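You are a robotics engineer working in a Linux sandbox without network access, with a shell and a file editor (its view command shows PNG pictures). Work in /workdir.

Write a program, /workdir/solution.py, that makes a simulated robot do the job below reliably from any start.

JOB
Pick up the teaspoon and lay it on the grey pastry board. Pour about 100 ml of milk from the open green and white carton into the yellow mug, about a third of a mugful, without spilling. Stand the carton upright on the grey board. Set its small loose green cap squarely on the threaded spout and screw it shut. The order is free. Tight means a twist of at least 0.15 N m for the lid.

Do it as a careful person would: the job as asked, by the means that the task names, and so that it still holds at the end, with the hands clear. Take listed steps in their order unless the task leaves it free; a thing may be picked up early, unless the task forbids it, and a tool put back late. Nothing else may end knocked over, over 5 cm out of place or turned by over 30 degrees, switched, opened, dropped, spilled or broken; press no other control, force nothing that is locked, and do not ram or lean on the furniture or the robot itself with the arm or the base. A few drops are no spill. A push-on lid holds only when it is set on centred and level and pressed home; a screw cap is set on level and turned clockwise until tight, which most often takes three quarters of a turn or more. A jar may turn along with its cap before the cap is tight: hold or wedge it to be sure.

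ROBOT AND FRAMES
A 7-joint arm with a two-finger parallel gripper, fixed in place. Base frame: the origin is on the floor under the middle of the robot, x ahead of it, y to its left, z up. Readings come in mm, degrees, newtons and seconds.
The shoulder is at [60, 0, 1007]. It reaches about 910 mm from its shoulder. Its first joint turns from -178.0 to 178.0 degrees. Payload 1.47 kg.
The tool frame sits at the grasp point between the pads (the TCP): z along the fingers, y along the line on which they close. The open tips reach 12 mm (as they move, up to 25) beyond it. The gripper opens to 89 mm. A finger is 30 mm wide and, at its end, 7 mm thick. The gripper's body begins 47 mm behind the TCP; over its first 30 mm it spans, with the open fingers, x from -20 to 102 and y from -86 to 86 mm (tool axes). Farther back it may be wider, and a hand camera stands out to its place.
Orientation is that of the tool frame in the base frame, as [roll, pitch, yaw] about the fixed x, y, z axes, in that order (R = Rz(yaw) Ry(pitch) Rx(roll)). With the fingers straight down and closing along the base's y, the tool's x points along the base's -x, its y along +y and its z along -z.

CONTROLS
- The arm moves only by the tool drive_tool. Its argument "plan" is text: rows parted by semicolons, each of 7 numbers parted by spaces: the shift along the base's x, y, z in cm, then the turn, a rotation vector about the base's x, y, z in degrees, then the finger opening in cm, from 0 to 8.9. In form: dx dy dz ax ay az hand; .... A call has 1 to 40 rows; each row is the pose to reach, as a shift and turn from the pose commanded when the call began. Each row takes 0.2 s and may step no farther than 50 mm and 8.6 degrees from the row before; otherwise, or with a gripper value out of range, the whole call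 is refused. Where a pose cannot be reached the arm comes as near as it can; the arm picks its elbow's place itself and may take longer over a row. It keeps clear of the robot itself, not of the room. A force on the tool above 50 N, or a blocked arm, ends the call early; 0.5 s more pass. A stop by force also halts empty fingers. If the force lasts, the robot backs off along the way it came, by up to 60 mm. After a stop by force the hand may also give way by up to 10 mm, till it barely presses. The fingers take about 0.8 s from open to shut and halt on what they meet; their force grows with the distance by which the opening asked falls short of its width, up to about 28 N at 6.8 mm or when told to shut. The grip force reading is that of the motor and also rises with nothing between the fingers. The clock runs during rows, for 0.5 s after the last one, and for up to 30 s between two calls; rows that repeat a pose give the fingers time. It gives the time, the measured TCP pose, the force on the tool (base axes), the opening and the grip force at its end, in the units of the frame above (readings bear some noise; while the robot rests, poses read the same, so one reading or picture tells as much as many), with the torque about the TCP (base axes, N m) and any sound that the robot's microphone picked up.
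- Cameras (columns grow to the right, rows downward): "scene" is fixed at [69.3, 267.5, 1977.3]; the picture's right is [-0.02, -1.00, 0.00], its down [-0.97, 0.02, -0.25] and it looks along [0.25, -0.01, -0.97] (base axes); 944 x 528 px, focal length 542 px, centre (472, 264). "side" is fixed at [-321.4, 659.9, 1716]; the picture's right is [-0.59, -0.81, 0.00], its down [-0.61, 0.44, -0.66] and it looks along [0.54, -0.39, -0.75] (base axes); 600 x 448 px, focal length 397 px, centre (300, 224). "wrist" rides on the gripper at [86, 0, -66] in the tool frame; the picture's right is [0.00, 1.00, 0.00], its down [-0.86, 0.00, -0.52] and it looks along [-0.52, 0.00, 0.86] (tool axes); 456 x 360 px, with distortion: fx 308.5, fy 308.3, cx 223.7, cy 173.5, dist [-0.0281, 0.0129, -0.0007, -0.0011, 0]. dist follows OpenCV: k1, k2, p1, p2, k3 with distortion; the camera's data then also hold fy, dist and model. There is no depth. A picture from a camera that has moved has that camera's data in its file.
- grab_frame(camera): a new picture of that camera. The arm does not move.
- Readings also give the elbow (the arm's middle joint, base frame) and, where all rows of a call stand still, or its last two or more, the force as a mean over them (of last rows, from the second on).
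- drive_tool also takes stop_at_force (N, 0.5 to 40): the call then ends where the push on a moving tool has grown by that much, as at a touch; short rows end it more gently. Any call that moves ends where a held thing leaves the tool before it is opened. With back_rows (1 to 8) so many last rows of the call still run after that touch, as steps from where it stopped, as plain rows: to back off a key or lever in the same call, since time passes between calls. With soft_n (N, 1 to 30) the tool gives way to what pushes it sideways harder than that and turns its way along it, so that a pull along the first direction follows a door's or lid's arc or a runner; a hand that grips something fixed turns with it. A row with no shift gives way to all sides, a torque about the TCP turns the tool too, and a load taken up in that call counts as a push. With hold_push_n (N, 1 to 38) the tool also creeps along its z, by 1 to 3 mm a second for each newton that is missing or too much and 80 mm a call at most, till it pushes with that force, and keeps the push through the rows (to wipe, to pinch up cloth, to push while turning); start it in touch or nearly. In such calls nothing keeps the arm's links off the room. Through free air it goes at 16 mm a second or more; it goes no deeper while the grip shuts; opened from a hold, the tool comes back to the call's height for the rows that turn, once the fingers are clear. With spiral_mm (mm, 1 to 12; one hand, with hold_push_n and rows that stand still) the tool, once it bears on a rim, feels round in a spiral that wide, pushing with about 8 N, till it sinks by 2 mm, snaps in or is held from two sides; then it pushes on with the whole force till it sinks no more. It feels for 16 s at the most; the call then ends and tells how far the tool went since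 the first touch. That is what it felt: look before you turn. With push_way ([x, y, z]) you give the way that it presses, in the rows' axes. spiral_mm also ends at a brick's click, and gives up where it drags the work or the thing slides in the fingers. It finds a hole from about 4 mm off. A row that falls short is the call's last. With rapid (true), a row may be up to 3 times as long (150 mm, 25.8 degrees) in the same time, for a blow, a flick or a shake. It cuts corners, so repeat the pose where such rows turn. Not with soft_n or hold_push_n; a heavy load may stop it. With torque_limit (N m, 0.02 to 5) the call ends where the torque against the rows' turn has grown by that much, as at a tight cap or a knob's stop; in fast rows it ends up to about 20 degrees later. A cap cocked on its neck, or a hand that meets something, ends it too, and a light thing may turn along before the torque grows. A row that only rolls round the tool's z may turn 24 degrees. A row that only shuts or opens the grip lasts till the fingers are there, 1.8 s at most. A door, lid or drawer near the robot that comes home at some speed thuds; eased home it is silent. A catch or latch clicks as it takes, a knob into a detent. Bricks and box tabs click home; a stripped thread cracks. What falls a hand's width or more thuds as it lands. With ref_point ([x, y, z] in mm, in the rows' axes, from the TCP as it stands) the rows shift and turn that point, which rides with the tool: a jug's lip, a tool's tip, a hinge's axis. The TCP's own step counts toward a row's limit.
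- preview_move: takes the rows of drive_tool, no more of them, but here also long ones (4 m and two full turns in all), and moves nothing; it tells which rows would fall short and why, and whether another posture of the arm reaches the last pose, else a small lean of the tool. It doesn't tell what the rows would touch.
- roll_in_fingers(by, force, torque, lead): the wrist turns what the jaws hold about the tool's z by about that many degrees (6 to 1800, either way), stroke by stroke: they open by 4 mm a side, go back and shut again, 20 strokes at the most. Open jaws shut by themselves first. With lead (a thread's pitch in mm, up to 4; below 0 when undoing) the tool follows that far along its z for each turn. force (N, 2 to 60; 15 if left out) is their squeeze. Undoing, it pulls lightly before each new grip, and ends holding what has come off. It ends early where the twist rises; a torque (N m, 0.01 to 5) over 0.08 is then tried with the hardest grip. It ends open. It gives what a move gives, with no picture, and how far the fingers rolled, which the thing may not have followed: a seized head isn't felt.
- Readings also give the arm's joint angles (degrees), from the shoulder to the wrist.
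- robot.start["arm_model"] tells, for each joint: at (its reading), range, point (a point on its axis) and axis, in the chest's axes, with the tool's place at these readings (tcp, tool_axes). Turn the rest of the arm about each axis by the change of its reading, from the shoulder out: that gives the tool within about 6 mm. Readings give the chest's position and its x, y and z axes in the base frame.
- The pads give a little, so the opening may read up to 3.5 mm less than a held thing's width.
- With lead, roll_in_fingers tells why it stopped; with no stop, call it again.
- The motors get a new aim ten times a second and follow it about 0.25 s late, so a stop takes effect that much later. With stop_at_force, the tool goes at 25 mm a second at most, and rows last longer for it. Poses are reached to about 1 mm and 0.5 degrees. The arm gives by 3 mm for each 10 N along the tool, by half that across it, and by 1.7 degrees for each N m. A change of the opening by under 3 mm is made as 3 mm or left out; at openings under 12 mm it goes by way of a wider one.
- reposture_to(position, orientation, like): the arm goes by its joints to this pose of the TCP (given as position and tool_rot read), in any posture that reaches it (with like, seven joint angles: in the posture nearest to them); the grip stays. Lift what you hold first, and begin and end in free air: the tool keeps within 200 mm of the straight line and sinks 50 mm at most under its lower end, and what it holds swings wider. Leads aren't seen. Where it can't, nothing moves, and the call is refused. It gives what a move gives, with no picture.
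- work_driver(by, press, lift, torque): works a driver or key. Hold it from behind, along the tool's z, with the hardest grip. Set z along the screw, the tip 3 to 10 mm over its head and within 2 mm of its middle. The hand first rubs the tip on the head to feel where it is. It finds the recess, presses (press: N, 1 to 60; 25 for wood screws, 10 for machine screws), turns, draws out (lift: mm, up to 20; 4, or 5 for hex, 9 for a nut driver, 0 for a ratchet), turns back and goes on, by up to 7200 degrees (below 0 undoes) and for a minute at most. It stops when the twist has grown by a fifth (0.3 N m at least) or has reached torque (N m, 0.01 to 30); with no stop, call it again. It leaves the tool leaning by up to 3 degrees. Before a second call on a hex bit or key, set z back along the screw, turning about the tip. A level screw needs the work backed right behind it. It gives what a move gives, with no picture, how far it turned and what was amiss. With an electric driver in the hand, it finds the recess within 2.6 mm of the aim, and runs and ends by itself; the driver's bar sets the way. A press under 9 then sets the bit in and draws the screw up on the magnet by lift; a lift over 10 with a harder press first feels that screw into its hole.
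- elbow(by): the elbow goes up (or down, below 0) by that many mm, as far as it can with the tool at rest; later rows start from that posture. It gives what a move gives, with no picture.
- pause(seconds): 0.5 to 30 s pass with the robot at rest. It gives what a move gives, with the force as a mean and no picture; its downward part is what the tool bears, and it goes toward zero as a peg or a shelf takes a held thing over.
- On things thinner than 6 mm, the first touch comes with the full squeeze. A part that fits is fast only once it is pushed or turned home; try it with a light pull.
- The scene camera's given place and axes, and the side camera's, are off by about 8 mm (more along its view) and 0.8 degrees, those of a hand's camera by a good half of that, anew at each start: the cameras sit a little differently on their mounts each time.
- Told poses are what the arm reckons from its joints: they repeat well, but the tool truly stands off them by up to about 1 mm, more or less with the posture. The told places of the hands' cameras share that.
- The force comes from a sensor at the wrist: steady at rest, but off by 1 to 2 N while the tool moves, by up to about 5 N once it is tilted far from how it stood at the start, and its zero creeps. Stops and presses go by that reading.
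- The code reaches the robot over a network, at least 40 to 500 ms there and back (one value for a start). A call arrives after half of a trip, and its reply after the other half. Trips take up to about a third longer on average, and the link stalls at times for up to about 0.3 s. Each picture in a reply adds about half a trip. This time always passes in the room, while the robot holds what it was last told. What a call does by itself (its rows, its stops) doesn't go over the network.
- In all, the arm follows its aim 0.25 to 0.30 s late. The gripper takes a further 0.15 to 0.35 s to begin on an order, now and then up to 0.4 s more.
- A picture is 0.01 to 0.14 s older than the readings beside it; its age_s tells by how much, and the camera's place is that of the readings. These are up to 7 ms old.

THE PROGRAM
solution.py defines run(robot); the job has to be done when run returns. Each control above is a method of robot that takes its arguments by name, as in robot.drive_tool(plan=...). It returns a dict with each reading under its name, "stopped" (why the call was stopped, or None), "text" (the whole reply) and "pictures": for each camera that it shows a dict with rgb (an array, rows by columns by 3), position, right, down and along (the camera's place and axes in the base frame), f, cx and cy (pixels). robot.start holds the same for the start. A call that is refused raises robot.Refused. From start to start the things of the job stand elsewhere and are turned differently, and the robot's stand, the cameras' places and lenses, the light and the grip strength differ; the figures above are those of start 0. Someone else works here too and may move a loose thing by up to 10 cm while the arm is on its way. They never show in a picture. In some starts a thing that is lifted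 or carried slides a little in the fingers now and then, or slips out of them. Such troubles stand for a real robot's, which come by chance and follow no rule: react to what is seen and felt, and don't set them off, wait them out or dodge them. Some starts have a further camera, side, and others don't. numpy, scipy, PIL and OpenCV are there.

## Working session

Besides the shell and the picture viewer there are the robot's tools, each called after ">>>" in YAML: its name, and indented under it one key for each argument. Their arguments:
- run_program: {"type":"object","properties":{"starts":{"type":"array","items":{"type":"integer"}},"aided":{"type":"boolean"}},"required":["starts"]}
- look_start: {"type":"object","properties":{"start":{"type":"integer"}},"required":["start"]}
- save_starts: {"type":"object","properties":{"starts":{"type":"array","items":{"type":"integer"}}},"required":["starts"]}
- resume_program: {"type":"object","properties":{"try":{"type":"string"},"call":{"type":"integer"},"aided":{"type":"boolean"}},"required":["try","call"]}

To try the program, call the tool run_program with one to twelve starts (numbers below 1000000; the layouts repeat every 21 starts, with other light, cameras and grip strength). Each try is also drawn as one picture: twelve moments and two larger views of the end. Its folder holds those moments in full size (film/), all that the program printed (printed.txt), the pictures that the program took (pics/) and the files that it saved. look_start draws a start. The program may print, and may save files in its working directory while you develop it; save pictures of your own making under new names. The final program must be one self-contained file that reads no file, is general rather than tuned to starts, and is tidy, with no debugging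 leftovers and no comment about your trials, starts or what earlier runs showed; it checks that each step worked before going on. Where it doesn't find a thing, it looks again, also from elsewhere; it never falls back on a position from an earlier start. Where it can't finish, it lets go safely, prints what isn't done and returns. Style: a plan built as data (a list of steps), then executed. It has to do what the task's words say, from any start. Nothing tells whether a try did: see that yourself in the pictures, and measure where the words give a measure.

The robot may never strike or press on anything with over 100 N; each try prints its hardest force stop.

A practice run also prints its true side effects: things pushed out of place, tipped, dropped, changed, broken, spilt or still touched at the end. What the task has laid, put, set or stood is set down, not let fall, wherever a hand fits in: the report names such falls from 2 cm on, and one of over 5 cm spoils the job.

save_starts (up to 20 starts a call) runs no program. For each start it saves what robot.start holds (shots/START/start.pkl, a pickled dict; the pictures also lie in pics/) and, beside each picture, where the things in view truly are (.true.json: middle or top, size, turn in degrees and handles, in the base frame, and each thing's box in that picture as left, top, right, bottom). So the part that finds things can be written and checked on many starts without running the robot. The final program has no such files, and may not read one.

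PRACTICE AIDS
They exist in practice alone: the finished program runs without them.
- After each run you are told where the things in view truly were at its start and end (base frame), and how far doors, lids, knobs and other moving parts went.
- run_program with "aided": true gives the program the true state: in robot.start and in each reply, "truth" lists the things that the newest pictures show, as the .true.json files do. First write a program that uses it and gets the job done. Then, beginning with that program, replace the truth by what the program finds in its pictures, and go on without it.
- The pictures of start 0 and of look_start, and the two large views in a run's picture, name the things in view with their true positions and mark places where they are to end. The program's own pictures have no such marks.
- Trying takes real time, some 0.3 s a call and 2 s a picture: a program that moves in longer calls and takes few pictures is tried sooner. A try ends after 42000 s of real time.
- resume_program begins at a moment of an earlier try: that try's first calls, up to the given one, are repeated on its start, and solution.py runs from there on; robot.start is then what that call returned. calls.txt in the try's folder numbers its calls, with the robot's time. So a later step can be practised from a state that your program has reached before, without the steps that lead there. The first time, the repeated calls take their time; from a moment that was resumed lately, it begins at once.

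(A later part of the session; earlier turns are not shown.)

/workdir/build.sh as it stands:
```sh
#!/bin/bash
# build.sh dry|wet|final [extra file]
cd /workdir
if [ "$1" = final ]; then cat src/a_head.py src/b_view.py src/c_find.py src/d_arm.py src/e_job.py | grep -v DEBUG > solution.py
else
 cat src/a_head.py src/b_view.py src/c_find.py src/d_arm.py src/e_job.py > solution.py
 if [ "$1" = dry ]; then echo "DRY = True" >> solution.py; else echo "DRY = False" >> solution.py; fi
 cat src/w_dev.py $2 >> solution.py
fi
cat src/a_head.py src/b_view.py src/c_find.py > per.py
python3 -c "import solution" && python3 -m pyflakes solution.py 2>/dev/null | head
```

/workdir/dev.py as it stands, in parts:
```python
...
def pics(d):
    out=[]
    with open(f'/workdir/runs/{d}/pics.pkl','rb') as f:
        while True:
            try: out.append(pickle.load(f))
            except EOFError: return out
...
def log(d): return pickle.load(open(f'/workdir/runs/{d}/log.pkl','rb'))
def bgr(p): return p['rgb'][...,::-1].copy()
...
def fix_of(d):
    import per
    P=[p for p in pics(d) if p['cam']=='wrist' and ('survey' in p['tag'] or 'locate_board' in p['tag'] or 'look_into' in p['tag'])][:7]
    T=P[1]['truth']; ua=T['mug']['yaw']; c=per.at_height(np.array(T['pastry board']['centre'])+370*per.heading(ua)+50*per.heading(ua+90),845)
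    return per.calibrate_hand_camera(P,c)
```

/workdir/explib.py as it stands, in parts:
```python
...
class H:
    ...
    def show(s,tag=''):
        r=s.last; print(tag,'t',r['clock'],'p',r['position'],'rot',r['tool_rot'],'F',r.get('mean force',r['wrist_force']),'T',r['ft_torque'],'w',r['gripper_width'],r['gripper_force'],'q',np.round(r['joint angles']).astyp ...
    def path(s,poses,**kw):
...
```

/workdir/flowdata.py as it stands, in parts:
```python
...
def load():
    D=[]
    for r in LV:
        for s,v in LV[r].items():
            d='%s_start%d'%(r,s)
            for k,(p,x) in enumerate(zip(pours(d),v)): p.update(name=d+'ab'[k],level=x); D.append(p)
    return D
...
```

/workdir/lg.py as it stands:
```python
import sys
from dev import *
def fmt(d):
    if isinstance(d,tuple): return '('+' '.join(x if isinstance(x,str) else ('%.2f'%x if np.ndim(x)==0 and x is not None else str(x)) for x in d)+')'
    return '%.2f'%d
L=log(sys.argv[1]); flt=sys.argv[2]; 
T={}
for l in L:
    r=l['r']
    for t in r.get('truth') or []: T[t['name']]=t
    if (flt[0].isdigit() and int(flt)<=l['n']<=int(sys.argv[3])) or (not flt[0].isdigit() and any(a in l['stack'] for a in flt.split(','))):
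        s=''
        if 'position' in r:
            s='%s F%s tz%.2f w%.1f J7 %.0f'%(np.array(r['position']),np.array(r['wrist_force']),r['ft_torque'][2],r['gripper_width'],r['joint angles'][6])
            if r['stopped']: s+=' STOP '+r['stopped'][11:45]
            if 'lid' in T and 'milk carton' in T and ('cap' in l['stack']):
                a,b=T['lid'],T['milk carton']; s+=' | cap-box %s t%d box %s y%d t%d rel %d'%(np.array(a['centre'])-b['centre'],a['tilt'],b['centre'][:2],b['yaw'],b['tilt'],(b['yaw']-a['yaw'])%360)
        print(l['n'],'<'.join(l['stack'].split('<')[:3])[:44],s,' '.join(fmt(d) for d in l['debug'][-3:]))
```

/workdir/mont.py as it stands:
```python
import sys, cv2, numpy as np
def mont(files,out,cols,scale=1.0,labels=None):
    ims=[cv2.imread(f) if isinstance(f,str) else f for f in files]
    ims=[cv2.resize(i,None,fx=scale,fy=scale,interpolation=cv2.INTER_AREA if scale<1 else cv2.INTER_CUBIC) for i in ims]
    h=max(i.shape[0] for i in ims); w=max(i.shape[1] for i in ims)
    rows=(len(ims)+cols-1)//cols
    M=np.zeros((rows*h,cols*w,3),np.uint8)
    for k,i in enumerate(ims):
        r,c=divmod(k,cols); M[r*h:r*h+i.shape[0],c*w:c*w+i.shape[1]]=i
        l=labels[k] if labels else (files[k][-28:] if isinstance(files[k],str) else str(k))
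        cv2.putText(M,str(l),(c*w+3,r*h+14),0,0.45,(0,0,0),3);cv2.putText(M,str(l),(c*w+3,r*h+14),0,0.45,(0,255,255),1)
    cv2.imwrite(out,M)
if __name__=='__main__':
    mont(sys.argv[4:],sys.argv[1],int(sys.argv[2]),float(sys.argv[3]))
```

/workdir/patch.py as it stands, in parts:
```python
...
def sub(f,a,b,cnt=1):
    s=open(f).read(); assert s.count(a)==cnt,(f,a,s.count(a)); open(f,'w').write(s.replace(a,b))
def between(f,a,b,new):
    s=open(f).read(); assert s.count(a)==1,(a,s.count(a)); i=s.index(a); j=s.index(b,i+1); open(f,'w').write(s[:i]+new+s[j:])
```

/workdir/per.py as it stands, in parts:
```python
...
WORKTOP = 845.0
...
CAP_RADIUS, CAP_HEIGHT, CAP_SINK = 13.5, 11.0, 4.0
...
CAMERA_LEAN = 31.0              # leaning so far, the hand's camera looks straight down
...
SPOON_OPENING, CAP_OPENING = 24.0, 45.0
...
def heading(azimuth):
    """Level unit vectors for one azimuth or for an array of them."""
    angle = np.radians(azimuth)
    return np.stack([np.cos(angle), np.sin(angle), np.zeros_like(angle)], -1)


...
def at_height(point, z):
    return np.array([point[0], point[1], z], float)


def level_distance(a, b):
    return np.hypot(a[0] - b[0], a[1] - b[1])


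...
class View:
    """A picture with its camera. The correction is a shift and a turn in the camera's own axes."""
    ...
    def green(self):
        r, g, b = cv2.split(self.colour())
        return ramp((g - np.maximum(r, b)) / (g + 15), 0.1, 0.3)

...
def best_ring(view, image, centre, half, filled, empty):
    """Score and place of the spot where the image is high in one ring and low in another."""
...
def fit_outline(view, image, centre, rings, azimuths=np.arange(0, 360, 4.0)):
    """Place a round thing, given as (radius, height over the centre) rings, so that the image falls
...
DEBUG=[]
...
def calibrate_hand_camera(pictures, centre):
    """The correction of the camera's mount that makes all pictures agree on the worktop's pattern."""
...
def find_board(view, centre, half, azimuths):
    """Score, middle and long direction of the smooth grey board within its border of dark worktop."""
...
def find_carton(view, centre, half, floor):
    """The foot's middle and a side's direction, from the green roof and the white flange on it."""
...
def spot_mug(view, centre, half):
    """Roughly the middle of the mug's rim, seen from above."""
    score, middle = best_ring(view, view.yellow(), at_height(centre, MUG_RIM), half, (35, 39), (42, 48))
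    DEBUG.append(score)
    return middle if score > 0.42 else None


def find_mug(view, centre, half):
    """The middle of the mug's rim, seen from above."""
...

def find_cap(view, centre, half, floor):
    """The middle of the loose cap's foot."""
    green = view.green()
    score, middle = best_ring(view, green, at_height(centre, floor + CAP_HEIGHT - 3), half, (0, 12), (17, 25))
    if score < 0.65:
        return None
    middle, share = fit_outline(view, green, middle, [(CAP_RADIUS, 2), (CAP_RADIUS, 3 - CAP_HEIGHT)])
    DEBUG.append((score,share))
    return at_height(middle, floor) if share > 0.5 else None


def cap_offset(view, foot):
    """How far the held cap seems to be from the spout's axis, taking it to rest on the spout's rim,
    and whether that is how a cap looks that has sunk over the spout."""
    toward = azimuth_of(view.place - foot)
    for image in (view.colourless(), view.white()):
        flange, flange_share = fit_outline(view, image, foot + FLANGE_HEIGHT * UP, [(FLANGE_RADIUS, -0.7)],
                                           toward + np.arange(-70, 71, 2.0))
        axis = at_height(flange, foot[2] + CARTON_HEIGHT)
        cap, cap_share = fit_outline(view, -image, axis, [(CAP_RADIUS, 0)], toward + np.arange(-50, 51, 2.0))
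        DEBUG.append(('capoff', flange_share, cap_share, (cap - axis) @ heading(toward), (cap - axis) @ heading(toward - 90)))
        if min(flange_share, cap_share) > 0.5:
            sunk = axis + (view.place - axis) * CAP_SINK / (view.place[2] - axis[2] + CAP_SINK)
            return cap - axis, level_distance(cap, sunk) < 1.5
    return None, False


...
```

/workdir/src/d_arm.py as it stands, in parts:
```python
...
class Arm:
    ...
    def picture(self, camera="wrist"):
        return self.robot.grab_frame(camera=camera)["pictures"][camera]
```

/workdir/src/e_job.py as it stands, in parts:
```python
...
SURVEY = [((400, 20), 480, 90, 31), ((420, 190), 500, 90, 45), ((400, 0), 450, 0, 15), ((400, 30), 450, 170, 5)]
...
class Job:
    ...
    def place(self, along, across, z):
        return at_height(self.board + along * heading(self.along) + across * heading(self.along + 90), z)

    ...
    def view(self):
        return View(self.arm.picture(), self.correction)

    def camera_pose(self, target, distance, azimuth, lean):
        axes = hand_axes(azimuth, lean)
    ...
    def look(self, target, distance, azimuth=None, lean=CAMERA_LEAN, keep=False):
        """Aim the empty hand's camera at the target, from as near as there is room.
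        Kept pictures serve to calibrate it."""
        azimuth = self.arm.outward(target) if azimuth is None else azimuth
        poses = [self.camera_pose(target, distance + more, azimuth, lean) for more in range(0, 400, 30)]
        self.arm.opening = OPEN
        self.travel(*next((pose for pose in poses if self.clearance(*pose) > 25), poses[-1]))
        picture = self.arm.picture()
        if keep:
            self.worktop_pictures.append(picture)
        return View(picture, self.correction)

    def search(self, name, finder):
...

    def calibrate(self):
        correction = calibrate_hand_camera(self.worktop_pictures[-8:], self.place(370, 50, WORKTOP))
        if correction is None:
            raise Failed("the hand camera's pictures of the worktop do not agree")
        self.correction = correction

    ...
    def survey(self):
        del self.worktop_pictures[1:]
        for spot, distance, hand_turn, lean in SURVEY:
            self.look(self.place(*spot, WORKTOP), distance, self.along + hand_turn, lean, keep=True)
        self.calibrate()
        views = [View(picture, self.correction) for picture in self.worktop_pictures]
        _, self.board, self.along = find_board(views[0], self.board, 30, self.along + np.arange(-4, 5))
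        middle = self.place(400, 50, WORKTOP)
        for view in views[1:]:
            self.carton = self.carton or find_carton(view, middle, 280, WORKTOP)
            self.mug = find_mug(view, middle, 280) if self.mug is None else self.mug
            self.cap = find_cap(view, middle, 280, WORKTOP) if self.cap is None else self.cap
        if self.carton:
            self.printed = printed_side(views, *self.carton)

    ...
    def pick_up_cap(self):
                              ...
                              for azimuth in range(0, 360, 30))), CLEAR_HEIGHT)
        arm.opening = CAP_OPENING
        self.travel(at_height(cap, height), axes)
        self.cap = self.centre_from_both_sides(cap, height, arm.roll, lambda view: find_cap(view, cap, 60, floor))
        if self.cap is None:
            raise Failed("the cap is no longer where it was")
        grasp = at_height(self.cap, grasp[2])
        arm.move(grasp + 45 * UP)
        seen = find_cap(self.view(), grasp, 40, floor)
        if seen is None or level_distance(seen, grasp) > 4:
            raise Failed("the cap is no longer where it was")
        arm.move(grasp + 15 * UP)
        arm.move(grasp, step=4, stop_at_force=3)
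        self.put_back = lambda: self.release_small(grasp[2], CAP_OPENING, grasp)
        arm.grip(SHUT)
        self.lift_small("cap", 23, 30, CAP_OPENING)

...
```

```bash
cd /workdir && python3 lg.py 032_start133 130 275 | cut -c1-200 | grep -v "fixed_views\|withdraw" | head -120; python3 - <<'E'
from dev import *
L=log('032_start133')
for l in L:
    if l['n'] in (82,83,84,85,86,88,89,93,103,114,115,116,117,118,121,122,126):
        T={t['name']:t for t in l['r'].get('truth') or []}
        c=T.get('milk carton')
        print(l['n'],l['stack'][:30],c and (c['centre'],c['yaw'],c['tilt']), l['r'].get('gripper_force'))
E
```

```text
130 move<travel<look [ 558.   162.4 1018.3] F[ 0.  -0.1 -0.3] tz0.01 w88.8 J7 8 
131 look<look_into_mug<pour_milk  
132 move<travel<look [ 559.6  162.7 1017.7] F[-0.2 -0.2 -0.4] tz0.02 w88.8 J7 7 1.09 (mug 0.91) (spoon 0.51)
133 look<look_into_mug<measure_milk  
134 move<rise<let_go [ 559.6  162.2 1150.2] F[ 0.   0.  -0.3] tz0.00 w88.8 J7 6 (mug 0.92) (3522.00 0.11) 0.05
137 move<travel<look [ 488.1  134.6 1223.9] F[ 0.2 -0.1 -0.6] tz0.01 w88.8 J7 -19 
138 look<search<look_into_mug  
139 move<travel<look [ 558.6  189.8 1018.5] F[ 0.1  0.1 -0.5] tz0.00 w88.8 J7 6 0.75 0.71 (mug 0.78)
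140 look<look_into_mug<pour_milk  
141 move<travel<look [ 590.9  177.6 1017.8] F[ 0.  -0.2 -0.3] tz0.02 w88.8 J7 2 0.79 0.84 (mug 0.93)
142 look<look_into_mug<pour_milk  
143 move<travel<look [ 589.9  173.5 1018.9] F[-0.1 -0.1 -0.3] tz0.00 w88.8 J7 3 1.71 (mug 0.66) (spoon 0.56)
144 look<look_into_mug<measure_milk  
145 move<rise<travel [ 589.3  173.5 1149.2] F[ 0.   0.1 -0.3] tz0.00 w88.8 J7 4 0.83 1.50 (mug 0.87)
146 move<travel<hover_over_carton [ 332.2  316.3 1149.8] F[ 0.1 -0.1 -1. ] tz0.00 w88.8 J7 -13 
147 view<hover_over_carton<stand_carton  
148 move<travel<hover_over_carton [ 344.8  330.3 1150.8] F[ 0.   0.2 -0.8] tz-0.01 w88.8 J7 -15 1.09 (0.99 0.91)
149 view<hover_over_carton<stand_carton  
150 move<run<pour_milk [ 243.   378.7 1149.3] F[ 0.6 -0.4 -0.2] tz0.03 w88.8 J7 106 1.07 (0.98 0.87)
151 move<run<pour_milk [ 242.5  379.2 1047.1] F[ 0.8 -0.7 -0.2] tz0.07 w88.8 J7 141 
152 move<run<pour_milk [243.1 378.1 956.8] F[ 0.6 -0.6 -0.6] tz0.08 w88.8 J7 153 
155 move<lift_carton<run [297.6 352.  957.1] F[ 0.7 -0.6 -0.3] tz0.07 w88.8 J7 152 
156 move<lift_carton<run [337.7 333.6 957.1] F[ 0.1 -1.  -0.5] tz0.05 w88.8 J7 151 
157 weigh<lift_carton<run [337.6 333.6 957.2] F[ 0.5 -1.2 -0.6] tz0.05 w88.8 J7 151 
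158 hold_still<grip<lift_carton [337.2 333.8 957.2] F[ 0.7 -0.7 -0.4] tz0.04 w68.0 J7 151 
159 view<lift_carton<run  
160 move<lift_carton<run [337.8 334.  993.4] F[ 0.8  0.  -1. ] tz0.05 w60.4 J7 146 STOP row 5: the held thing left the too 
161 view<stand_again<let_go  
162 lower_to_touch<set_down<stand_again [337.4 334.9 992.1] F[0.7 0.1 0.4] tz0.09 w60.4 J7 146 STOP row 3: the force on the tool chang 0.30 0.29
163 lower_to_touch<set_down<stand_again [337.8 334.1 990.5] F[1.  0.  0.7] tz0.08 w60.4 J7 146 STOP row 3: the force on the tool chang 
171 move<travel<look [ 576.6  163.3 1150. ] F[ 0.1  0.2 -0.7] tz0.00 w88.8 J7 5 
172 move<travel<look [ 576.7  163.2 1016.7] F[ 0.   0.  -0.3] tz0.01 w88.4 J7 4 
173 look<look_into_mug<pour_milk  
174 move<travel<look [ 576.6  163.9 1019. ] F[-0.1  0.1 -0.4] tz0.00 w88.4 J7 5 1.46 (mug 0.89) (spoon 0.54)
175 look<look_into_mug<measure_milk  
176 move<rise<travel [ 576.9  162.9 1149.7] F[ 0.   0.1 -0.8] tz0.00 w88.4 J7 5 0.86 1.27 (mug 0.90)
177 move<travel<hover_over_carton [ 343.3  330.9 1150.7] F[-0.1  0.3 -1. ] tz-0.01 w88.4 J7 -15 
178 view<hover_over_carton<stand_carton  
179 move<travel<hover_over_carton [ 335.5  352.2 1150.3] F[ 0.   0.1 -1.1] tz0.00 w88.4 J7 -34 0.93 (0.97 1.00)
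180 view<hover_over_carton<stand_carton  
181 move<stand_carton<pour_milk [ 330.   349.1 1149.6] F[ 0.   0.4 -0.7] tz0.00 w88.4 J7 -33 0.89 (0.97 1.00)
182 move<stand_carton<pour_milk [ 329.9  350.8 1048.2] F[ 0.7  0.4 -1.1] tz0.01 w88.8 J7 -38 
183 weigh<stand_carton<pour_milk [ 330.   350.9 1048.6] F[ 0.5  0.2 -1.1] tz0.00 w88.8 J7 -38 
184 hold_still<grip<stand_carton [ 329.9  350.8 1049.3] F[ 1.8 -0.1  1.7] tz0.01 w66.8 J7 -38 
185 move<stand_carton<pour_milk [ 329.6  351.2 1118.3] F[ 0.   0.4 -5.2] tz-0.01 w65.6 J7 -34 
186 weigh<stand_carton<pour_milk [ 329.7  351.  1118.2] F[ 0.   0.4 -5.2] tz-0.01 w65.6 J7 -34 
187 move<stand_carton<pour_milk [ 324.3  323.2 1112. ] F[-0.1  0.5 -4.7] tz-0.02 w66.0 J7 -11 
188 move<release_carton_top<let_go [ 324.3  323.7 1088.6] F[ 0.   0.1 -5.1] tz0.01 w66.0 J7 -11 
189 lower_to_touch<set_down<release_carton_top [ 324.5  323.  1052.9] F[ 0.2  0.1 -3.3] tz-0.01 w66.0 J7 -12 STOP row 11: the force on the tool chan 
190 hold_still<grip<release_carton_top [ 324.5  323.4 1052.9] F[ 0.   0.3 -0.7] tz-0.01 w88.8 J7 -12 
191 move<rise<let_go [ 324.1  324.  1149.7] F[-0.1  0.2 -0.8] tz-0.01 w88.4 J7 -11 
192 move<travel<hover_over_carton [ 324.4  322.5 1149.4] F[ 0.3  0.2 -0.9] tz0.01 w88.8 J7 -11 
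193 view<hover_over_carton<stand_carton  
194 move<travel<hover_over_carton [ 316.6  331.4 1151.2] F[ 0.2  0.  -0.8] tz0.01 w88.8 J7 -10 0.91 (0.99 0.89)
195 view<hover_over_carton<stand_carton  
196 move<run<pour_milk [ 216.3  385.9 1148.8] F[ 0.8 -0.3 -0.2] tz0.01 w88.8 J7 106 0.88 (0.99 0.89)
197 move<run<pour_milk [ 217.   385.1 1047.7] F[ 0.9 -0.9 -0.2] tz0.08 w88.4 J7 133 
198 move<run<pour_milk [217.1 385.4 956.1] F[ 1.1 -0.9 -0.4] tz0.08 w88.8 J7 144 
201 move<lift_carton<run [270.3 355.9 957.8] F[ 0.7 -0.7 -0.3] tz0.07 w88.4 J7 144 
202 move<lift_carton<run [308.9 334.7 957.1] F[-0.1 -1.3 -0.3] tz-0.01 w88.8 J7 144 
203 weigh<lift_carton<run [308.8 334.8 957. ] F[-0.1 -1.5 -0.4] tz0.02 w88.8 J7 144 
204 hold_still<grip<lift_carton [308.8 336.2 957. ] F[ 0.  -0.1 -0.3] tz0.03 w64.0 J7 144 
205 view<lift_carton<run  
206 move<lift_carton<run [309.2 334.7 987.9] F[ 0.5 -0.1 -1.5] tz0.05 w61.2 J7 141 STOP row 4: the held thing left the too 
207 view<stand_again<let_go  
208 lower_to_touch<set_down<stand_again [309.1 335.3 985.5] F[ 0.4  0.  -0.7] tz0.05 w61.6 J7 141 STOP row 3: the force on the tool chang 0.26 0.26
209 lower_to_touch<set_down<stand_again [309.1 335.2 985.2] F[ 0.1 -0.2 -0.4] tz0.02 w61.6 J7 141 STOP row 2: the force on the tool chang 
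217 travel<look<look_into_mug [ 315.7  330.6 1230.2] F[ 0.1 -0.1 -0.6] tz0.01 w88.4 J7 70 
218 unfold<travel<look [ 569.   175.8 1230.1] F[ 0.1 -0.2 -0.6] tz0.01 w88.4 J7 0 
219 move<travel<look [ 569.   174.9 1149.2] F[ 0.  -0.2 -0.6] tz0.02 w88.4 J7 -0 
220 move<travel<look [ 568.9  175.5 1019. ] F[ 0.1  0.1 -0.2] tz-0.01 w88.4 J7 -1 
221 look<look_into_mug<pour_milk  
222 move<travel<look [ 569.   175.6 1017.5] F[ 0.1  0.2 -0.4] tz-0.01 w88.4 J7 -0 1.21 (mug 0.90) (spoon 0.52)
223 look<look_into_mug<measure_milk  
224 move<rise<travel [ 569.3  175.6 1150.2] F[ 0.3 -0.2 -0.3] tz0.02 w88.4 J7 -0 0.83 1.20 (mug 0.91)
225 move<travel<hover_over_carton [ 315.7  331.3 1150.1] F[ 0.2  0.2 -0.8] tz0.00 w88.4 J7 -20 
226 view<hover_over_carton<stand_carton  
227 move<travel<hover_over_carton [ 339.3  328.6 1150. ] F[ 0.1  0.3 -1. ] tz-0.01 w88.4 J7 -48 0.92 (0.98 0.98)
228 view<hover_over_carton<stand_carton  
229 move<stand_carton<pour_milk [ 336.5  327.7 1150. ] F[ 0.1  0.4 -0.9] tz0.00 w88.4 J7 -48 0.86 (0.98 1.00)
230 move<stand_carton<pour_milk [ 336.8  327.3 1049. ] F[-0.1  0.3 -0.7] tz-0.02 w88.4 J7 -54 
231 weigh<stand_carton<pour_milk [ 336.8  327.3 1048.9] F[ 0.   0.5 -0.6] tz-0.01 w88.4 J7 -54 
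232 hold_still<grip<stand_carton [ 336.9  327.3 1049.6] F[1.2 0.3 0.6] tz-0.02 w66.0 J7 -54 
233 move<stand_carton<pour_milk [ 336.3  327.7 1118.6] F[-0.2  0.5 -5.1] tz-0.02 w66.0 J7 -49 
234 weigh<stand_carton<pour_milk [ 336.2  327.7 1118.6] F[-0.1  0.4 -4.9] tz-0.02 w66.0 J7 -49 
235 move<stand_carton<pour_milk [ 325.1  323.  1111.9] F[-0.1  0.1 -5. ] tz-0.02 w66.0 J7 -24 
236 move<release_carton_top<let_go [ 324.3  322.6 1089.3] F[ 0.1  0.3 -4.7] tz-0.01 w66.0 J7 -24 
237 lower_to_touch<set_down<release_carton_top [ 324.8  322.7 1049.5] F[-0.3  0.  -3.2] tz-0.03 w65.6 J7 -26 STOP row 13: the force on the tool chan 
238 hold_still<grip<release_carton_top [ 324.3  323.  1049.6] F[-0.1  0.2 -1.1] tz-0.02 w88.8 J7 -26 
239 move<rise<let_go [ 324.6  323.  1149.4] F[ 0.3  0.5 -0.8] tz-0.02 w88.8 J7 -23 
240 move<travel<hover_over_carton [ 325.4  322.6 1150.9] F[-0.2  0.4 -0.8] tz-0.03 w88.8 J7 -22 
241 view<hover_over_carton<stand_carton  
242 move<run<pour_milk [ 221.8  376.8 1149.7] F[ 0.6 -0.4 -0.3] tz0.02 w88.8 J7 107 0.88 (0.99 0.89)
243 move<run<pour_milk [ 222.2  376.4 1046.8] F[ 0.6 -0.7 -0.4] tz0.07 w88.8 J7 142 
244 move<run<pour_milk [222.2 376.2 956.1] F[ 0.9 -0.6 -0.2] tz0.04 w88.8 J7 154 
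247 move<lift_carton<run [275.6 349.4 958. ] F[ 0.9 -0.7 -0.6] tz0.06 w88.8 J7 152 
248 move<lift_carton<run [315.7 328.4 956.4] F[ 0.9 -0.4 -0.5] tz0.02 w88.8 J7 152 
249 weigh<lift_carton<run [315.4 328.6 956.4] F[ 0.8 -0.6 -0.5] tz0.05 w88.8 J7 152 
250 hold_still<grip<lift_carton [314.9 328.5 956.4] F[-0.3 -1.2 -0.1] tz0.03 w66.4 J7 152 
251 view<lift_carton<run  
252 move<lift_carton<run [ 316.5  328.5 1002.4] F[ 0.8 -0.7 -4.6] tz0.06 w66.4 J7 145 
253 weigh<lift_carton<run [ 316.5  328.6 1002.2] F[ 0.7 -0.7 -4.4] tz0.07 w66.4 J7 145 
254 view<track<lift_carton  
255 move<run<pour_milk [ 498.1   94.9 1030.5] F[ 0.6 -0.5 -4.1] tz0.01 w66.4 J7 139 0.02
258 view<track<run  (mugshift 0.16 4.00) (mugshift 0.17 4.00)
259 move<run<pour_milk [500.   96.6 959.2] F[ 1.  -0.8 -4.1] tz0.00 w66.4 J7 84 0.05 0.05
260 view<track<run  
261 move<run<pour_milk [500.   96.4 945.1] F[ 1.  -0.8 -3.9] tz0.00 w66.4 J7 86 0.16 0.16
262 tip_to<run<pour_milk [496.1  91.9 951.5] F[ 0.9 -0.7 -4.4] tz0.01 w66.8 J7 73 
263 view<track<keep_aim  
264 run<pour_milk  0.21 0.21
265 hold_still<right_carton<stand_again [496.1  92.  951.4] F[ 0.8 -0.8 -4.4] tz0.01 w66.8 J7 73 (newyellow 0.00)
266 move<right_carton<stand_again [ 498.1   94.8 1030. ] F[ 0.9 -0.7 -4.4] tz0.00 w66.4 J7 139 
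267 move<right_carton<stand_again [ 316.2  328.1 1031.5] F[ 0.9 -0.7 -4.6] tz0.06 w66.4 J7 141 
268 move<right_carton<stand_again [ 316.1  328.5 1004.1] F[ 0.9 -0.8 -4.4] tz0.07 w66.4 J7 145 
269 view<stand_again<let_go  
270 move<stand_again<let_go [316.4 328.3 984.4] F[ 0.8 -0.9 -4.6] tz0.08 w66.4 J7 148 0.02
271 lower_to_touch<set_down<stand_again [315.9 328.7 959. ] F[ 0.8 -0.7 -4. ] tz0.05 w66.4 J7 152 STOP row 9: the force on the tool chang 
82 hold_still<grip<lift_carton<ru ([324.0, 323.0, 968.0], -119.0, 0) 16.2
83 view<lift_carton<run<pour_milk ([324.0, 323.0, 968.0], -119.0, 0) None
84 move<lift_carton<run<pour_milk ([334.0, 317.0, 969.0], -118.0, 0) 11.3
85 weigh<lift_carton<run<pour_mil ([334.0, 317.0, 969.0], -118.0, 0) 15.7
86 view<stand_again<let_go ([334.0, 317.0, 969.0], -118.0, 0) None
88 lower_to_touch<set_down<stand_ ([334.0, 317.0, 969.0], -118.0, 0) 15.1
89 hold_still<grip<withdraw<stand ([334.0, 317.0, 968.0], -118.0, 0) 0.0
93 move<withdraw<stand_again<let_ ([334.0, 317.0, 968.0], -118.0, 0) 0.0
103 view<hover_over_carton<stand_c ([334.0, 317.0, 968.0], -118.0, 0) None
114 hold_still<grip<lift_carton<ru ([334.0, 316.0, 968.0], -118.0, 0) 15.8
115 view<lift_carton<run<pour_milk ([334.0, 316.0, 968.0], -118.0, 0) None
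116 move<lift_carton<run<pour_milk ([334.0, 316.0, 997.0], -117.0, 1) 14.2
117 weigh<lift_carton<run<pour_mil ([334.0, 316.0, 997.0], -117.0, 1) 14.7
118 view<track<lift_carton<run<pou ([334.0, 316.0, 997.0], -117.0, 1) None
121 lower_to_touch<set_down<stand_ ([334.0, 317.0, 969.0], -117.0, 0) 14.3
122 hold_still<grip<withdraw<stand ([333.0, 317.0, 968.0], -117.0, 0) 0.0
126 move<withdraw<stand_again<let_ ([333.0, 317.0, 968.0], -117.0, 0) 0.1
```

```bash
cd /workdir && cat patch.py; cat t_stress.py; grep -n "worktop_pictures\|keep" src/*.py
```

```text
A,B,C,D,E=['/workdir/src/'+n for n in ('a_head.py','b_view.py','c_find.py','d_arm.py','e_job.py')]
def sub(f,a,b,cnt=1):
    s=open(f).read(); assert s.count(a)==cnt,(f,a,s.count(a)); open(f,'w').write(s.replace(a,b))
def between(f,a,b,new):
    s=open(f).read(); assert s.count(a)==1,(a,s.count(a)); i=s.index(a); j=s.index(b,i+1); open(f,'w').write(s[:i]+new+s[j:])
from dev import *
import per,os,sys,collections
from multiprocessing import Pool
CASTS={'plain':(1,1,1),'warm':(1.1,1,0.88),'cool':(0.9,1,1.12),'dark':(.72,.72,.72),'bright':(1.3,1.3,1.3),'magenta':(1.03,.96,1.03),'greenish':(.97,1.04,.97)}
def cases(d):
    P=pics(d); fix=fix_of(d); out=[]; seen=collections.Counter()
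    if fix is None: return out
    for p in P:
        T=p['truth']; t=p['tag']
        if p['cam']!='wrist' or 'mug' not in T or 'milk carton' not in T: continue
        mug=per.at_height(np.array(T['mug']['centre'])-19.5*per.heading(T['mug']['yaw']),929)
        c=np.array(T['milk carton']['centre']); foot=per.at_height(c,852 if c[2]>965 else 845)
        cap=per.at_height(T['lid']['centre'],845) if 'lid' in T else None
        k=None
        if t.startswith('view<hover_over'): k,f,w='carton',lambda v:(per.find_carton(v,foot,130,foot[2]) or [None])[0],foot
        elif t.startswith('look<look_into_mug'): k,f,w='mug'+('S' if 'lay_spoon' in t else 'M' if 'measure' in t else ''),lambda v:per.find_mug(v,mug,130),mug
        elif t=='view<lay_spoon': k,f,w='spot',lambda v:per.spot_mug(v,mug,40),mug
        elif 'pick_up_cap' in t and cap is not None: k,f,w='cap'+t[:7],lambda v:per.find_cap(v,cap,60,845),cap
        elif 'spout_foot' in t: k,f,w='spout',lambda v:(per.find_carton(v,foot,130,852) or [None])[0],foot
        elif 'sight_capped' in t: k,f,w='capped',lambda v:per.find_capped_carton(v,foot,130,852),foot
        elif 'seat_cap' in t: k,f,w='seat',lambda v:per.cap_offset(v,foot)[0],None
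        if not k or seen[k]>=2: continue
        seen[k]+=1
        for name,g in CASTS.items():
            q=dict(p); q['rgb']=np.clip(p['rgb']*np.array(g),0,255).astype(np.uint8); del per.DEBUG[:]
            r=f(per.View(q,fix))
            if w is None and r is not None: w=r
            out.append((d,p['n'],k,name,None if r is None else per.level_distance(r,w)))
    return out
if __name__=='__main__':
    R=[os.path.basename(d) for pat in sys.argv[1:] for d in sorted(glob.glob('runs/%s_start*'%pat)) if os.path.isdir(d) and d!='runs/027_start55']
    with Pool(2) as pool: res=sum(pool.map(cases,R),[])
    pickle.dump(res,open('v/stress.pkl','wb'))
    for k in sorted({r[2] for r in res}):
        s=''
        for n in CASTS:
            e=[r[4] for r in res if r[2]==k and r[3]==n]; ok=[x for x in e if x is not None]
            s+=' %s %d/%.1f'%(n,len(e)-len(ok),max(ok))
        print('%-11s n%d'%(k,len(e)),s)
src/e_job.py:20:        self.worktop_pictures = []
src/e_job.py:57:        """How far the hand, in this pose, keeps from all that is known to stand on the worktop."""
src/e_job.py:93:    def look(self, target, distance, azimuth=None, lean=CAMERA_LEAN, keep=False):
src/e_job.py:101:        if keep:
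src/e_job.py:102:            self.worktop_pictures.append(picture)
src/e_job.py:115:        correction = calibrate_hand_camera(self.worktop_pictures[-8:], self.place(370, 50, WORKTOP))
src/e_job.py:164:                self.board, self.along, self.worktop_pictures = middle, along, [picture]
src/e_job.py:169:        del self.worktop_pictures[1:]
src/e_job.py:171:            self.look(self.place(*spot, WORKTOP), distance, self.along + hand_turn, lean, keep=True)
src/e_job.py:173:        views = [View(picture, self.correction) for picture in self.worktop_pictures]
src/e_job.py:267:            view = self.look(expected, 190, keep=True)
src/e_job.py:271:            self.worktop_pictures.pop()
src/e_job.py:366:        view = View(self.worktop_pictures[-1], self.correction)
src/e_job.py:641:        self.keep_aim()
src/e_job.py:670:    def keep_aim(self):
src/w_dev.py:18:        for c, p in r.start['pictures'].items(): s.keep(p, c, 'start', r.start)
src/w_dev.py:19:    def keep(s, p, c, tag, r):
src/w_dev.py:45:            if k == 'grab_frame': s.keep(r['pictures'][kw['camera']], kw['camera'], st, r)
```

```bash
cd /workdir && python3 - <<'E'
from patch import *
sub(E,"        self.worktop_pictures = []\n","        self.picture, self.survey_pictures = None, []\n")
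sub(E,"""        return View(self.arm.picture(), self.correction)

    def camera_pose""","""        self.picture = self.arm.picture()
        return View(self.picture, self.correction)

    def camera_pose""")
sub(E,'''lean=CAMERA_LEAN, keep=False):
        """Aim the empty hand's camera at the target, from as near as there is room.
        Kept pictures serve to calibrate it."""
''','''lean=CAMERA_LEAN):
        """Aim the empty hand's camera at the target, from as near as there is room."""
''')
sub(E,"""        picture = self.arm.picture()
        if keep:
            self.worktop_pictures.append(picture)
        return View(picture, self.correction)
""","""        return self.view()
""")
sub(E,"""    def calibrate(self):
        correction = calibrate_hand_camera(self.worktop_pictures[-8:], self.place(370, 50, WORKTOP))
""","""    def calibrate(self, pictures):
        correction = calibrate_hand_camera(pictures, self.place(370, 50, WORKTOP))
""")
sub(E,"""            picture = self.arm.picture()
            score, middle, along = find_board(View(picture), middle, 100, along + np.arange(-10, 11))
            if score > 1.1:
                self.board, self.along, self.worktop_pictures = middle, along, [picture]
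""","""            score, middle, along = find_board(self.view(), middle, 100, along + np.arange(-10, 11))
            if score > 1.1:
                self.board, self.along, self.survey_pictures = middle, along, [self.picture]
""")
sub(E,"""        del self.worktop_pictures[1:]
        for spot, distance, hand_turn, lean in SURVEY:
            self.look(self.place(*spot, WORKTOP), distance, self.along + hand_turn, lean, keep=True)
        self.calibrate()
        views = [View(picture, self.correction) for picture in self.worktop_pictures]
""","""        del self.survey_pictures[1:]
        for spot, distance, hand_turn, lean in SURVEY:
            self.look(self.place(*spot, WORKTOP), distance, self.along + hand_turn, lean)
            self.survey_pictures.append(self.picture)
        self.calibrate(self.survey_pictures)
        views = [View(picture, self.correction) for picture in self.survey_pictures]
""")
sub(E,"view = self.look(expected, 190, keep=True)","view = self.look(expected, 190)")
sub(E,"            self.worktop_pictures.pop()\n","")
sub(E,"""            self.calibrate()
        view = View(self.worktop_pictures[-1], self.correction)
""","""            self.calibrate(self.survey_pictures + [self.picture])
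        view = View(self.picture, self.correction)
""")
sub(C,"return middle if score > 0.42 else None","return middle if score > 0.3 else None")
between(C,"def find_cap(view","def cap_offset",'''def spot_cap(view, centre, half, floor):
    """Roughly the middle of the loose cap, a little under its top."""
    score, middle = best_ring(view, view.green(), at_height(centre, floor + CAP_HEIGHT - 3), half, (0, 12), (17, 25))
    DEBUG.append(('spotcap', score))
    return middle if score > 0.55 else None


def find_cap(view, centre, half, floor):
    """The middle of the loose cap's foot."""
    middle = spot_cap(view, centre, half, floor)
    if middle is None:
        return None
    middle, share = fit_outline(view, view.green(), middle, [(CAP_RADIUS, 2), (CAP_RADIUS, 3 - CAP_HEIGHT)])
    DEBUG.append(share)
    return at_height(middle, floor) if share > 0.5 else None


''')
sub(E,"""        seen = find_cap(self.view(), grasp, 40, floor)
        if seen is None or level_distance(seen, grasp) > 4:""","""        seen = spot_cap(self.view(), grasp, 40, floor)
        if seen is None or level_distance(seen, grasp) > 7:""")
E
./build.sh dry
sed -i "s/        elif 'pick_up_cap' in t and cap is not None: k,f,w='cap'+t\[:7\]/        elif t.startswith('view<pick_up_cap') and cap is not None: k,f,w='spotcap',lambda v:per.spot_cap(v,cap,40,845),cap\n&/" t_stress.py
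cat > t_cal2.py <<'E'
from dev import *
import per,os,sys
from multiprocessing import Pool
def one(d):
    P=[p for p in pics(d) if p['cam']=='wrist']
    S=[p for p in P if 'survey' in p['tag'] or p['tag'].endswith('locate_board')][-5:] 
    S=[p for p in P if 'survey' in p['tag'] or 'locate_board' in p['tag']][:5]
    M=[p for p in P if 'look_into' in p['tag']]
    if len(M)<3: return None
    T=S[1]['truth']; ua=T['mug']['yaw']; c=per.at_height(np.array(T['pastry board']['centre'])+370*per.heading(ua)+50*per.heading(ua+90),845)
    out=[]
    for Q in (S,S+M[2:3],S+M[:3]):
        fix=per.calibrate_hand_camera(Q,c)
        p=M[2]; T=p['truth']; mug=per.at_height(np.array(T['mug']['centre'])-19.5*per.heading(T['mug']['yaw']),929)
        e1=per.level_distance(per.find_mug(per.View(p,fix),mug,30),mug)
        p=[p for p in P if p['tag'].startswith('view<hover')][1]; c0=np.array(p['truth']['milk carton']['centre']); foot=per.at_height(c0,852 if c0[2]>965 else 845)
        r=per.find_carton(per.View(p,fix),foot,130,foot[2]); e2=per.level_distance(r[0],foot) if r else np.nan
        out+= [e1,e2]
    return out
if __name__=='__main__':
    R=[os.path.basename(d) for pat in sys.argv[1:] for d in sorted(glob.glob('runs/%s_start*'%pat)) if os.path.isdir(d) and d!='runs/027_start55']
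    with Pool(2) as pool: res=np.array([r for r in pool.map(one,R) if r])
    np.set_printoptions(precision=2); print(len(res)); print(np.nanmean(res,0)); print(np.nanmax(res,0))
E
time python3 t_cal2.py 032 027; time python3 t_stress.py 032 027
```

```text
23
[1.24 1.11 1.1  0.9  1.13 0.88]
[2.65 2.24 3.22 2.03 3.17 2.  ]
caplook<pi  n24  plain 0/3.9 warm 0/4.6 cool 0/3.5 dark 0/3.6 bright 0/3.9 magenta 0/4.2 greenish 0/3.5
caplook<se  n2  plain 0/2.4 warm 0/3.0 cool 0/2.7 dark 0/2.4 bright 0/2.4 magenta 0/2.9 greenish 0/2.3
capped      n44  plain 0/2.7 warm 0/2.7 cool 0/2.8 dark 0/2.8 bright 0/2.8 magenta 0/2.7 greenish 0/2.8
capview<ce  n46  plain 0/4.8 warm 0/4.6 cool 0/4.1 dark 0/4.7 bright 0/4.7 magenta 0/4.6 greenish 0/4.2
carton      n46  plain 0/1.9 warm 0/1.9 cool 0/1.9 dark 0/1.9 bright 0/1.9 magenta 0/1.9 greenish 0/1.9
mug         n25  plain 0/3.1 warm 0/3.1 cool 0/3.1 dark 0/3.1 bright 0/3.1 magenta 0/3.1 greenish 0/3.1
mugM        n46  plain 0/3.1 warm 0/3.1 cool 0/3.1 dark 0/3.1 bright 0/3.1 magenta 0/3.1 greenish 0/3.1
mugS        n28  plain 0/3.3 warm 0/3.2 cool 0/3.3 dark 0/3.3 bright 0/3.2 magenta 0/3.3 greenish 0/3.3
seat        n44  plain 0/0.0 warm 0/0.6 cool 0/0.4 dark 0/0.7 bright 0/0.3 magenta 0/0.4 greenish 0/1.6
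spot        n24  plain 0/3.4 warm 0/4.7 cool 0/3.4 dark 0/3.4 bright 0/4.2 magenta 0/3.4 greenish 0/3.4
spotcap     n22  plain 0/6.2 warm 0/7.5 cool 1/6.0 dark 0/6.2 bright 0/6.2 magenta 0/7.5 greenish 0/4.7
spout       n44  plain 0/3.2 warm 0/3.2 cool 0/3.1 dark 0/3.2 bright 0/3.1 magenta 0/3.2 greenish 0/3.1
real	1m25.634s
user	2m38.067s
sys	0m5.237s

real	1m3.081s
user	1m57.218s
sys	0m2.638s
```

```bash
cd /workdir && python3 - <<'E'
from dev import *
import per,os
res=pickle.load(open('v/stress.pkl','rb'))
S=[r for r in res if r[2]=='spotcap']
bad=sorted({(r[0],r[1]) for r in S if r[4] is None or r[4]>4.6})
print([(r[0],r[3],r[4] and round(r[4],1)) for r in S if r[4] is None or r[4]>5])
print(np.round(sorted(r[4] for r in S if r[3]=='plain'),1))
ims=[]
for d,n in bad[:8]:
    p=[p for p in pics(d) if p['n']==n][0]; ims.append(bgr(p))
    del per.DEBUG[:]; cap=per.at_height(p['truth']['lid']['centre'],845); v=per.View(p,fix_of(d)); r=per.spot_cap(v,cap,40,845); print(d,per.DEBUG[-1],r-cap, np.array(p['tcp'])-cap)
mont(ims,'v/show.png',4,1.0,[b[0] for b in bad[:8]])
E
```

```text
[('032_start101', 'cool', np.float64(6.0)), ('032_start101', 'magenta', np.float64(6.0)), ('032_start135', 'plain', np.float64(6.2)), ('032_start135', 'warm', np.float64(7.5)), ('032_start135', 'bright', np.float64(6.2)), ('032_start135', 'magenta', np.float64(7.5)), ('032_start66', 'warm', np.float64(6.2)), ('032_start66', 'magenta', np.float64(6.2)), ('032_start97', 'warm', np.float64(6.2)), ('032_start97', 'magenta', np.float64(6.2)), ('027_start45', 'plain', np.float64(6.2)), ('027_start45', 'warm', np.float64(6.2)), ('027_start45', 'cool', None), ('027_start45', 'dark', np.float64(6.2)), ('027_start45', 'bright', np.float64(6.2)), ('027_start45', 'magenta', np.float64(6.2))]
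[0.  0.  1.5 1.5 1.5 1.5 1.5 1.5 1.5 2.1 2.1 2.1 2.1 2.1 3.  3.  3.4 3.4 4.5 4.7 6.2 6.2]
027_start45 ('spotcap', 0.7214505076408386) [-1.5 -6.   8. ] [ 0.3 -0.7 71.6]
027_start50 ('spotcap', 0.9469695091247559) [3. 0. 8.] [ 0.1  0.8 71.5]
032_start101 ('spotcap', 0.8707708716392517) [4.5 0.  8. ] [ 1.9 -0.5 70.7]
032_start135 ('spotcap', 0.8154485821723938) [6.  1.5 8. ] [ 2.6  0.  71.1]
032_start66 ('spotcap', 0.8562130331993103) [ 0. -3.  8.] [ 0.2 -0.2 70.1]
032_start97 ('spotcap', 0.8196110129356384) [ 4.5 -1.5  8. ] [ 1.3 -0.5 70.7]
```

View /workdir/v/show.png

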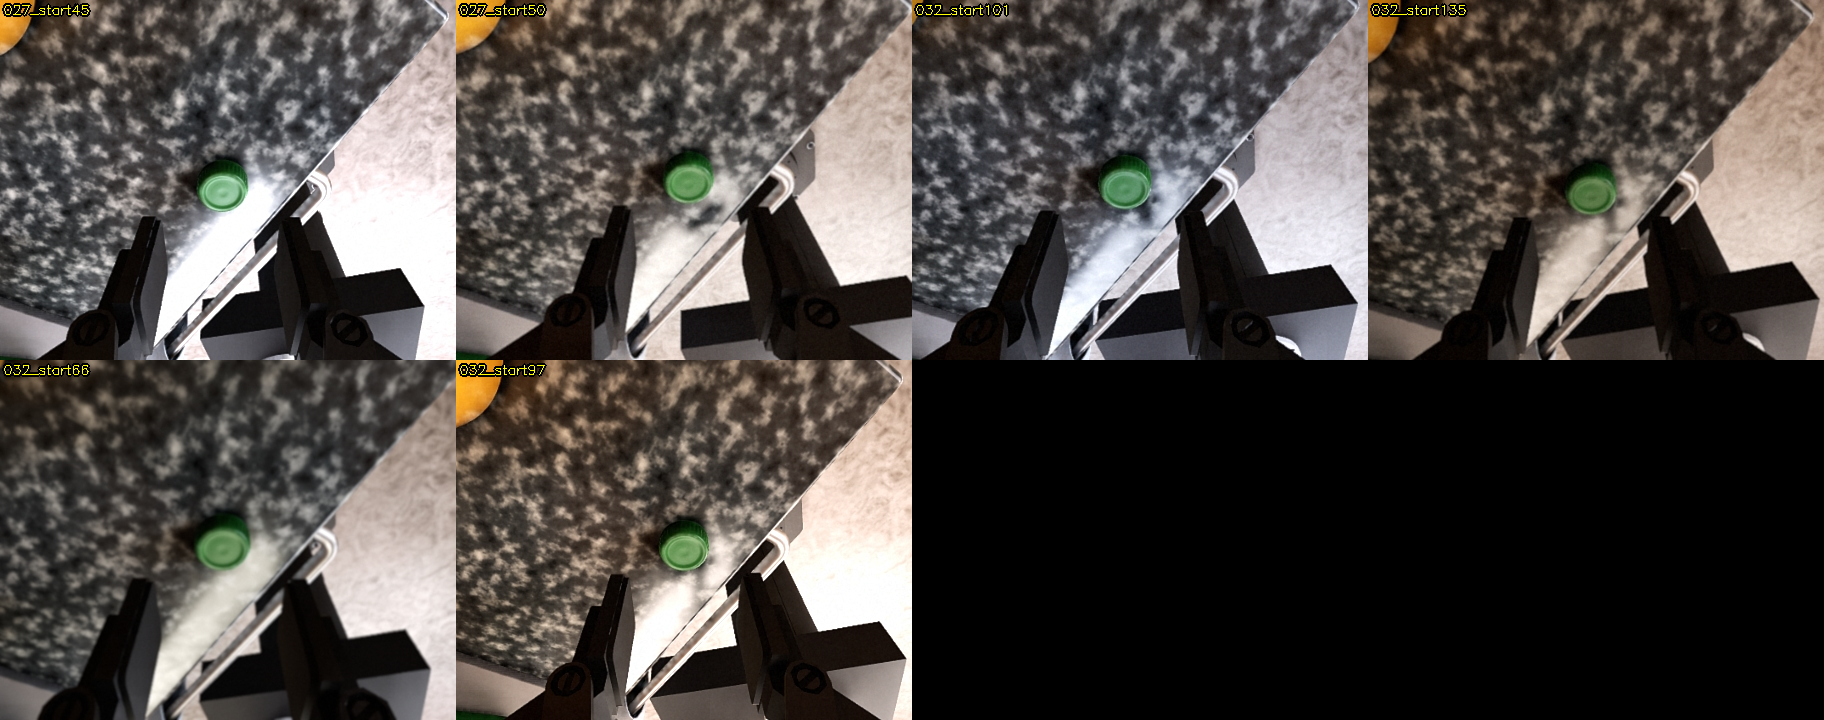

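```bash
cd /workdir && python3 - <<'E'
from patch import *
sub(C,"def spot_cap(view, centre, half, floor):","def spot_cap(view, centre, half, floor, least=0.65):")
sub(C,"return middle if score > 0.55 else None","return middle if score > least else None")
sub(E,"""        seen = spot_cap(self.view(), grasp, 40, floor)
        if seen is None or level_distance(seen, grasp) > 7:""","""        seen = spot_cap(self.view(), grasp, 40, floor, least=0.4)
        if seen is None or level_distance(seen, grasp) > CAP_OPENING / 2 - CAP_RADIUS:""")
E
./build.sh dry
```

```text
(no output)
```

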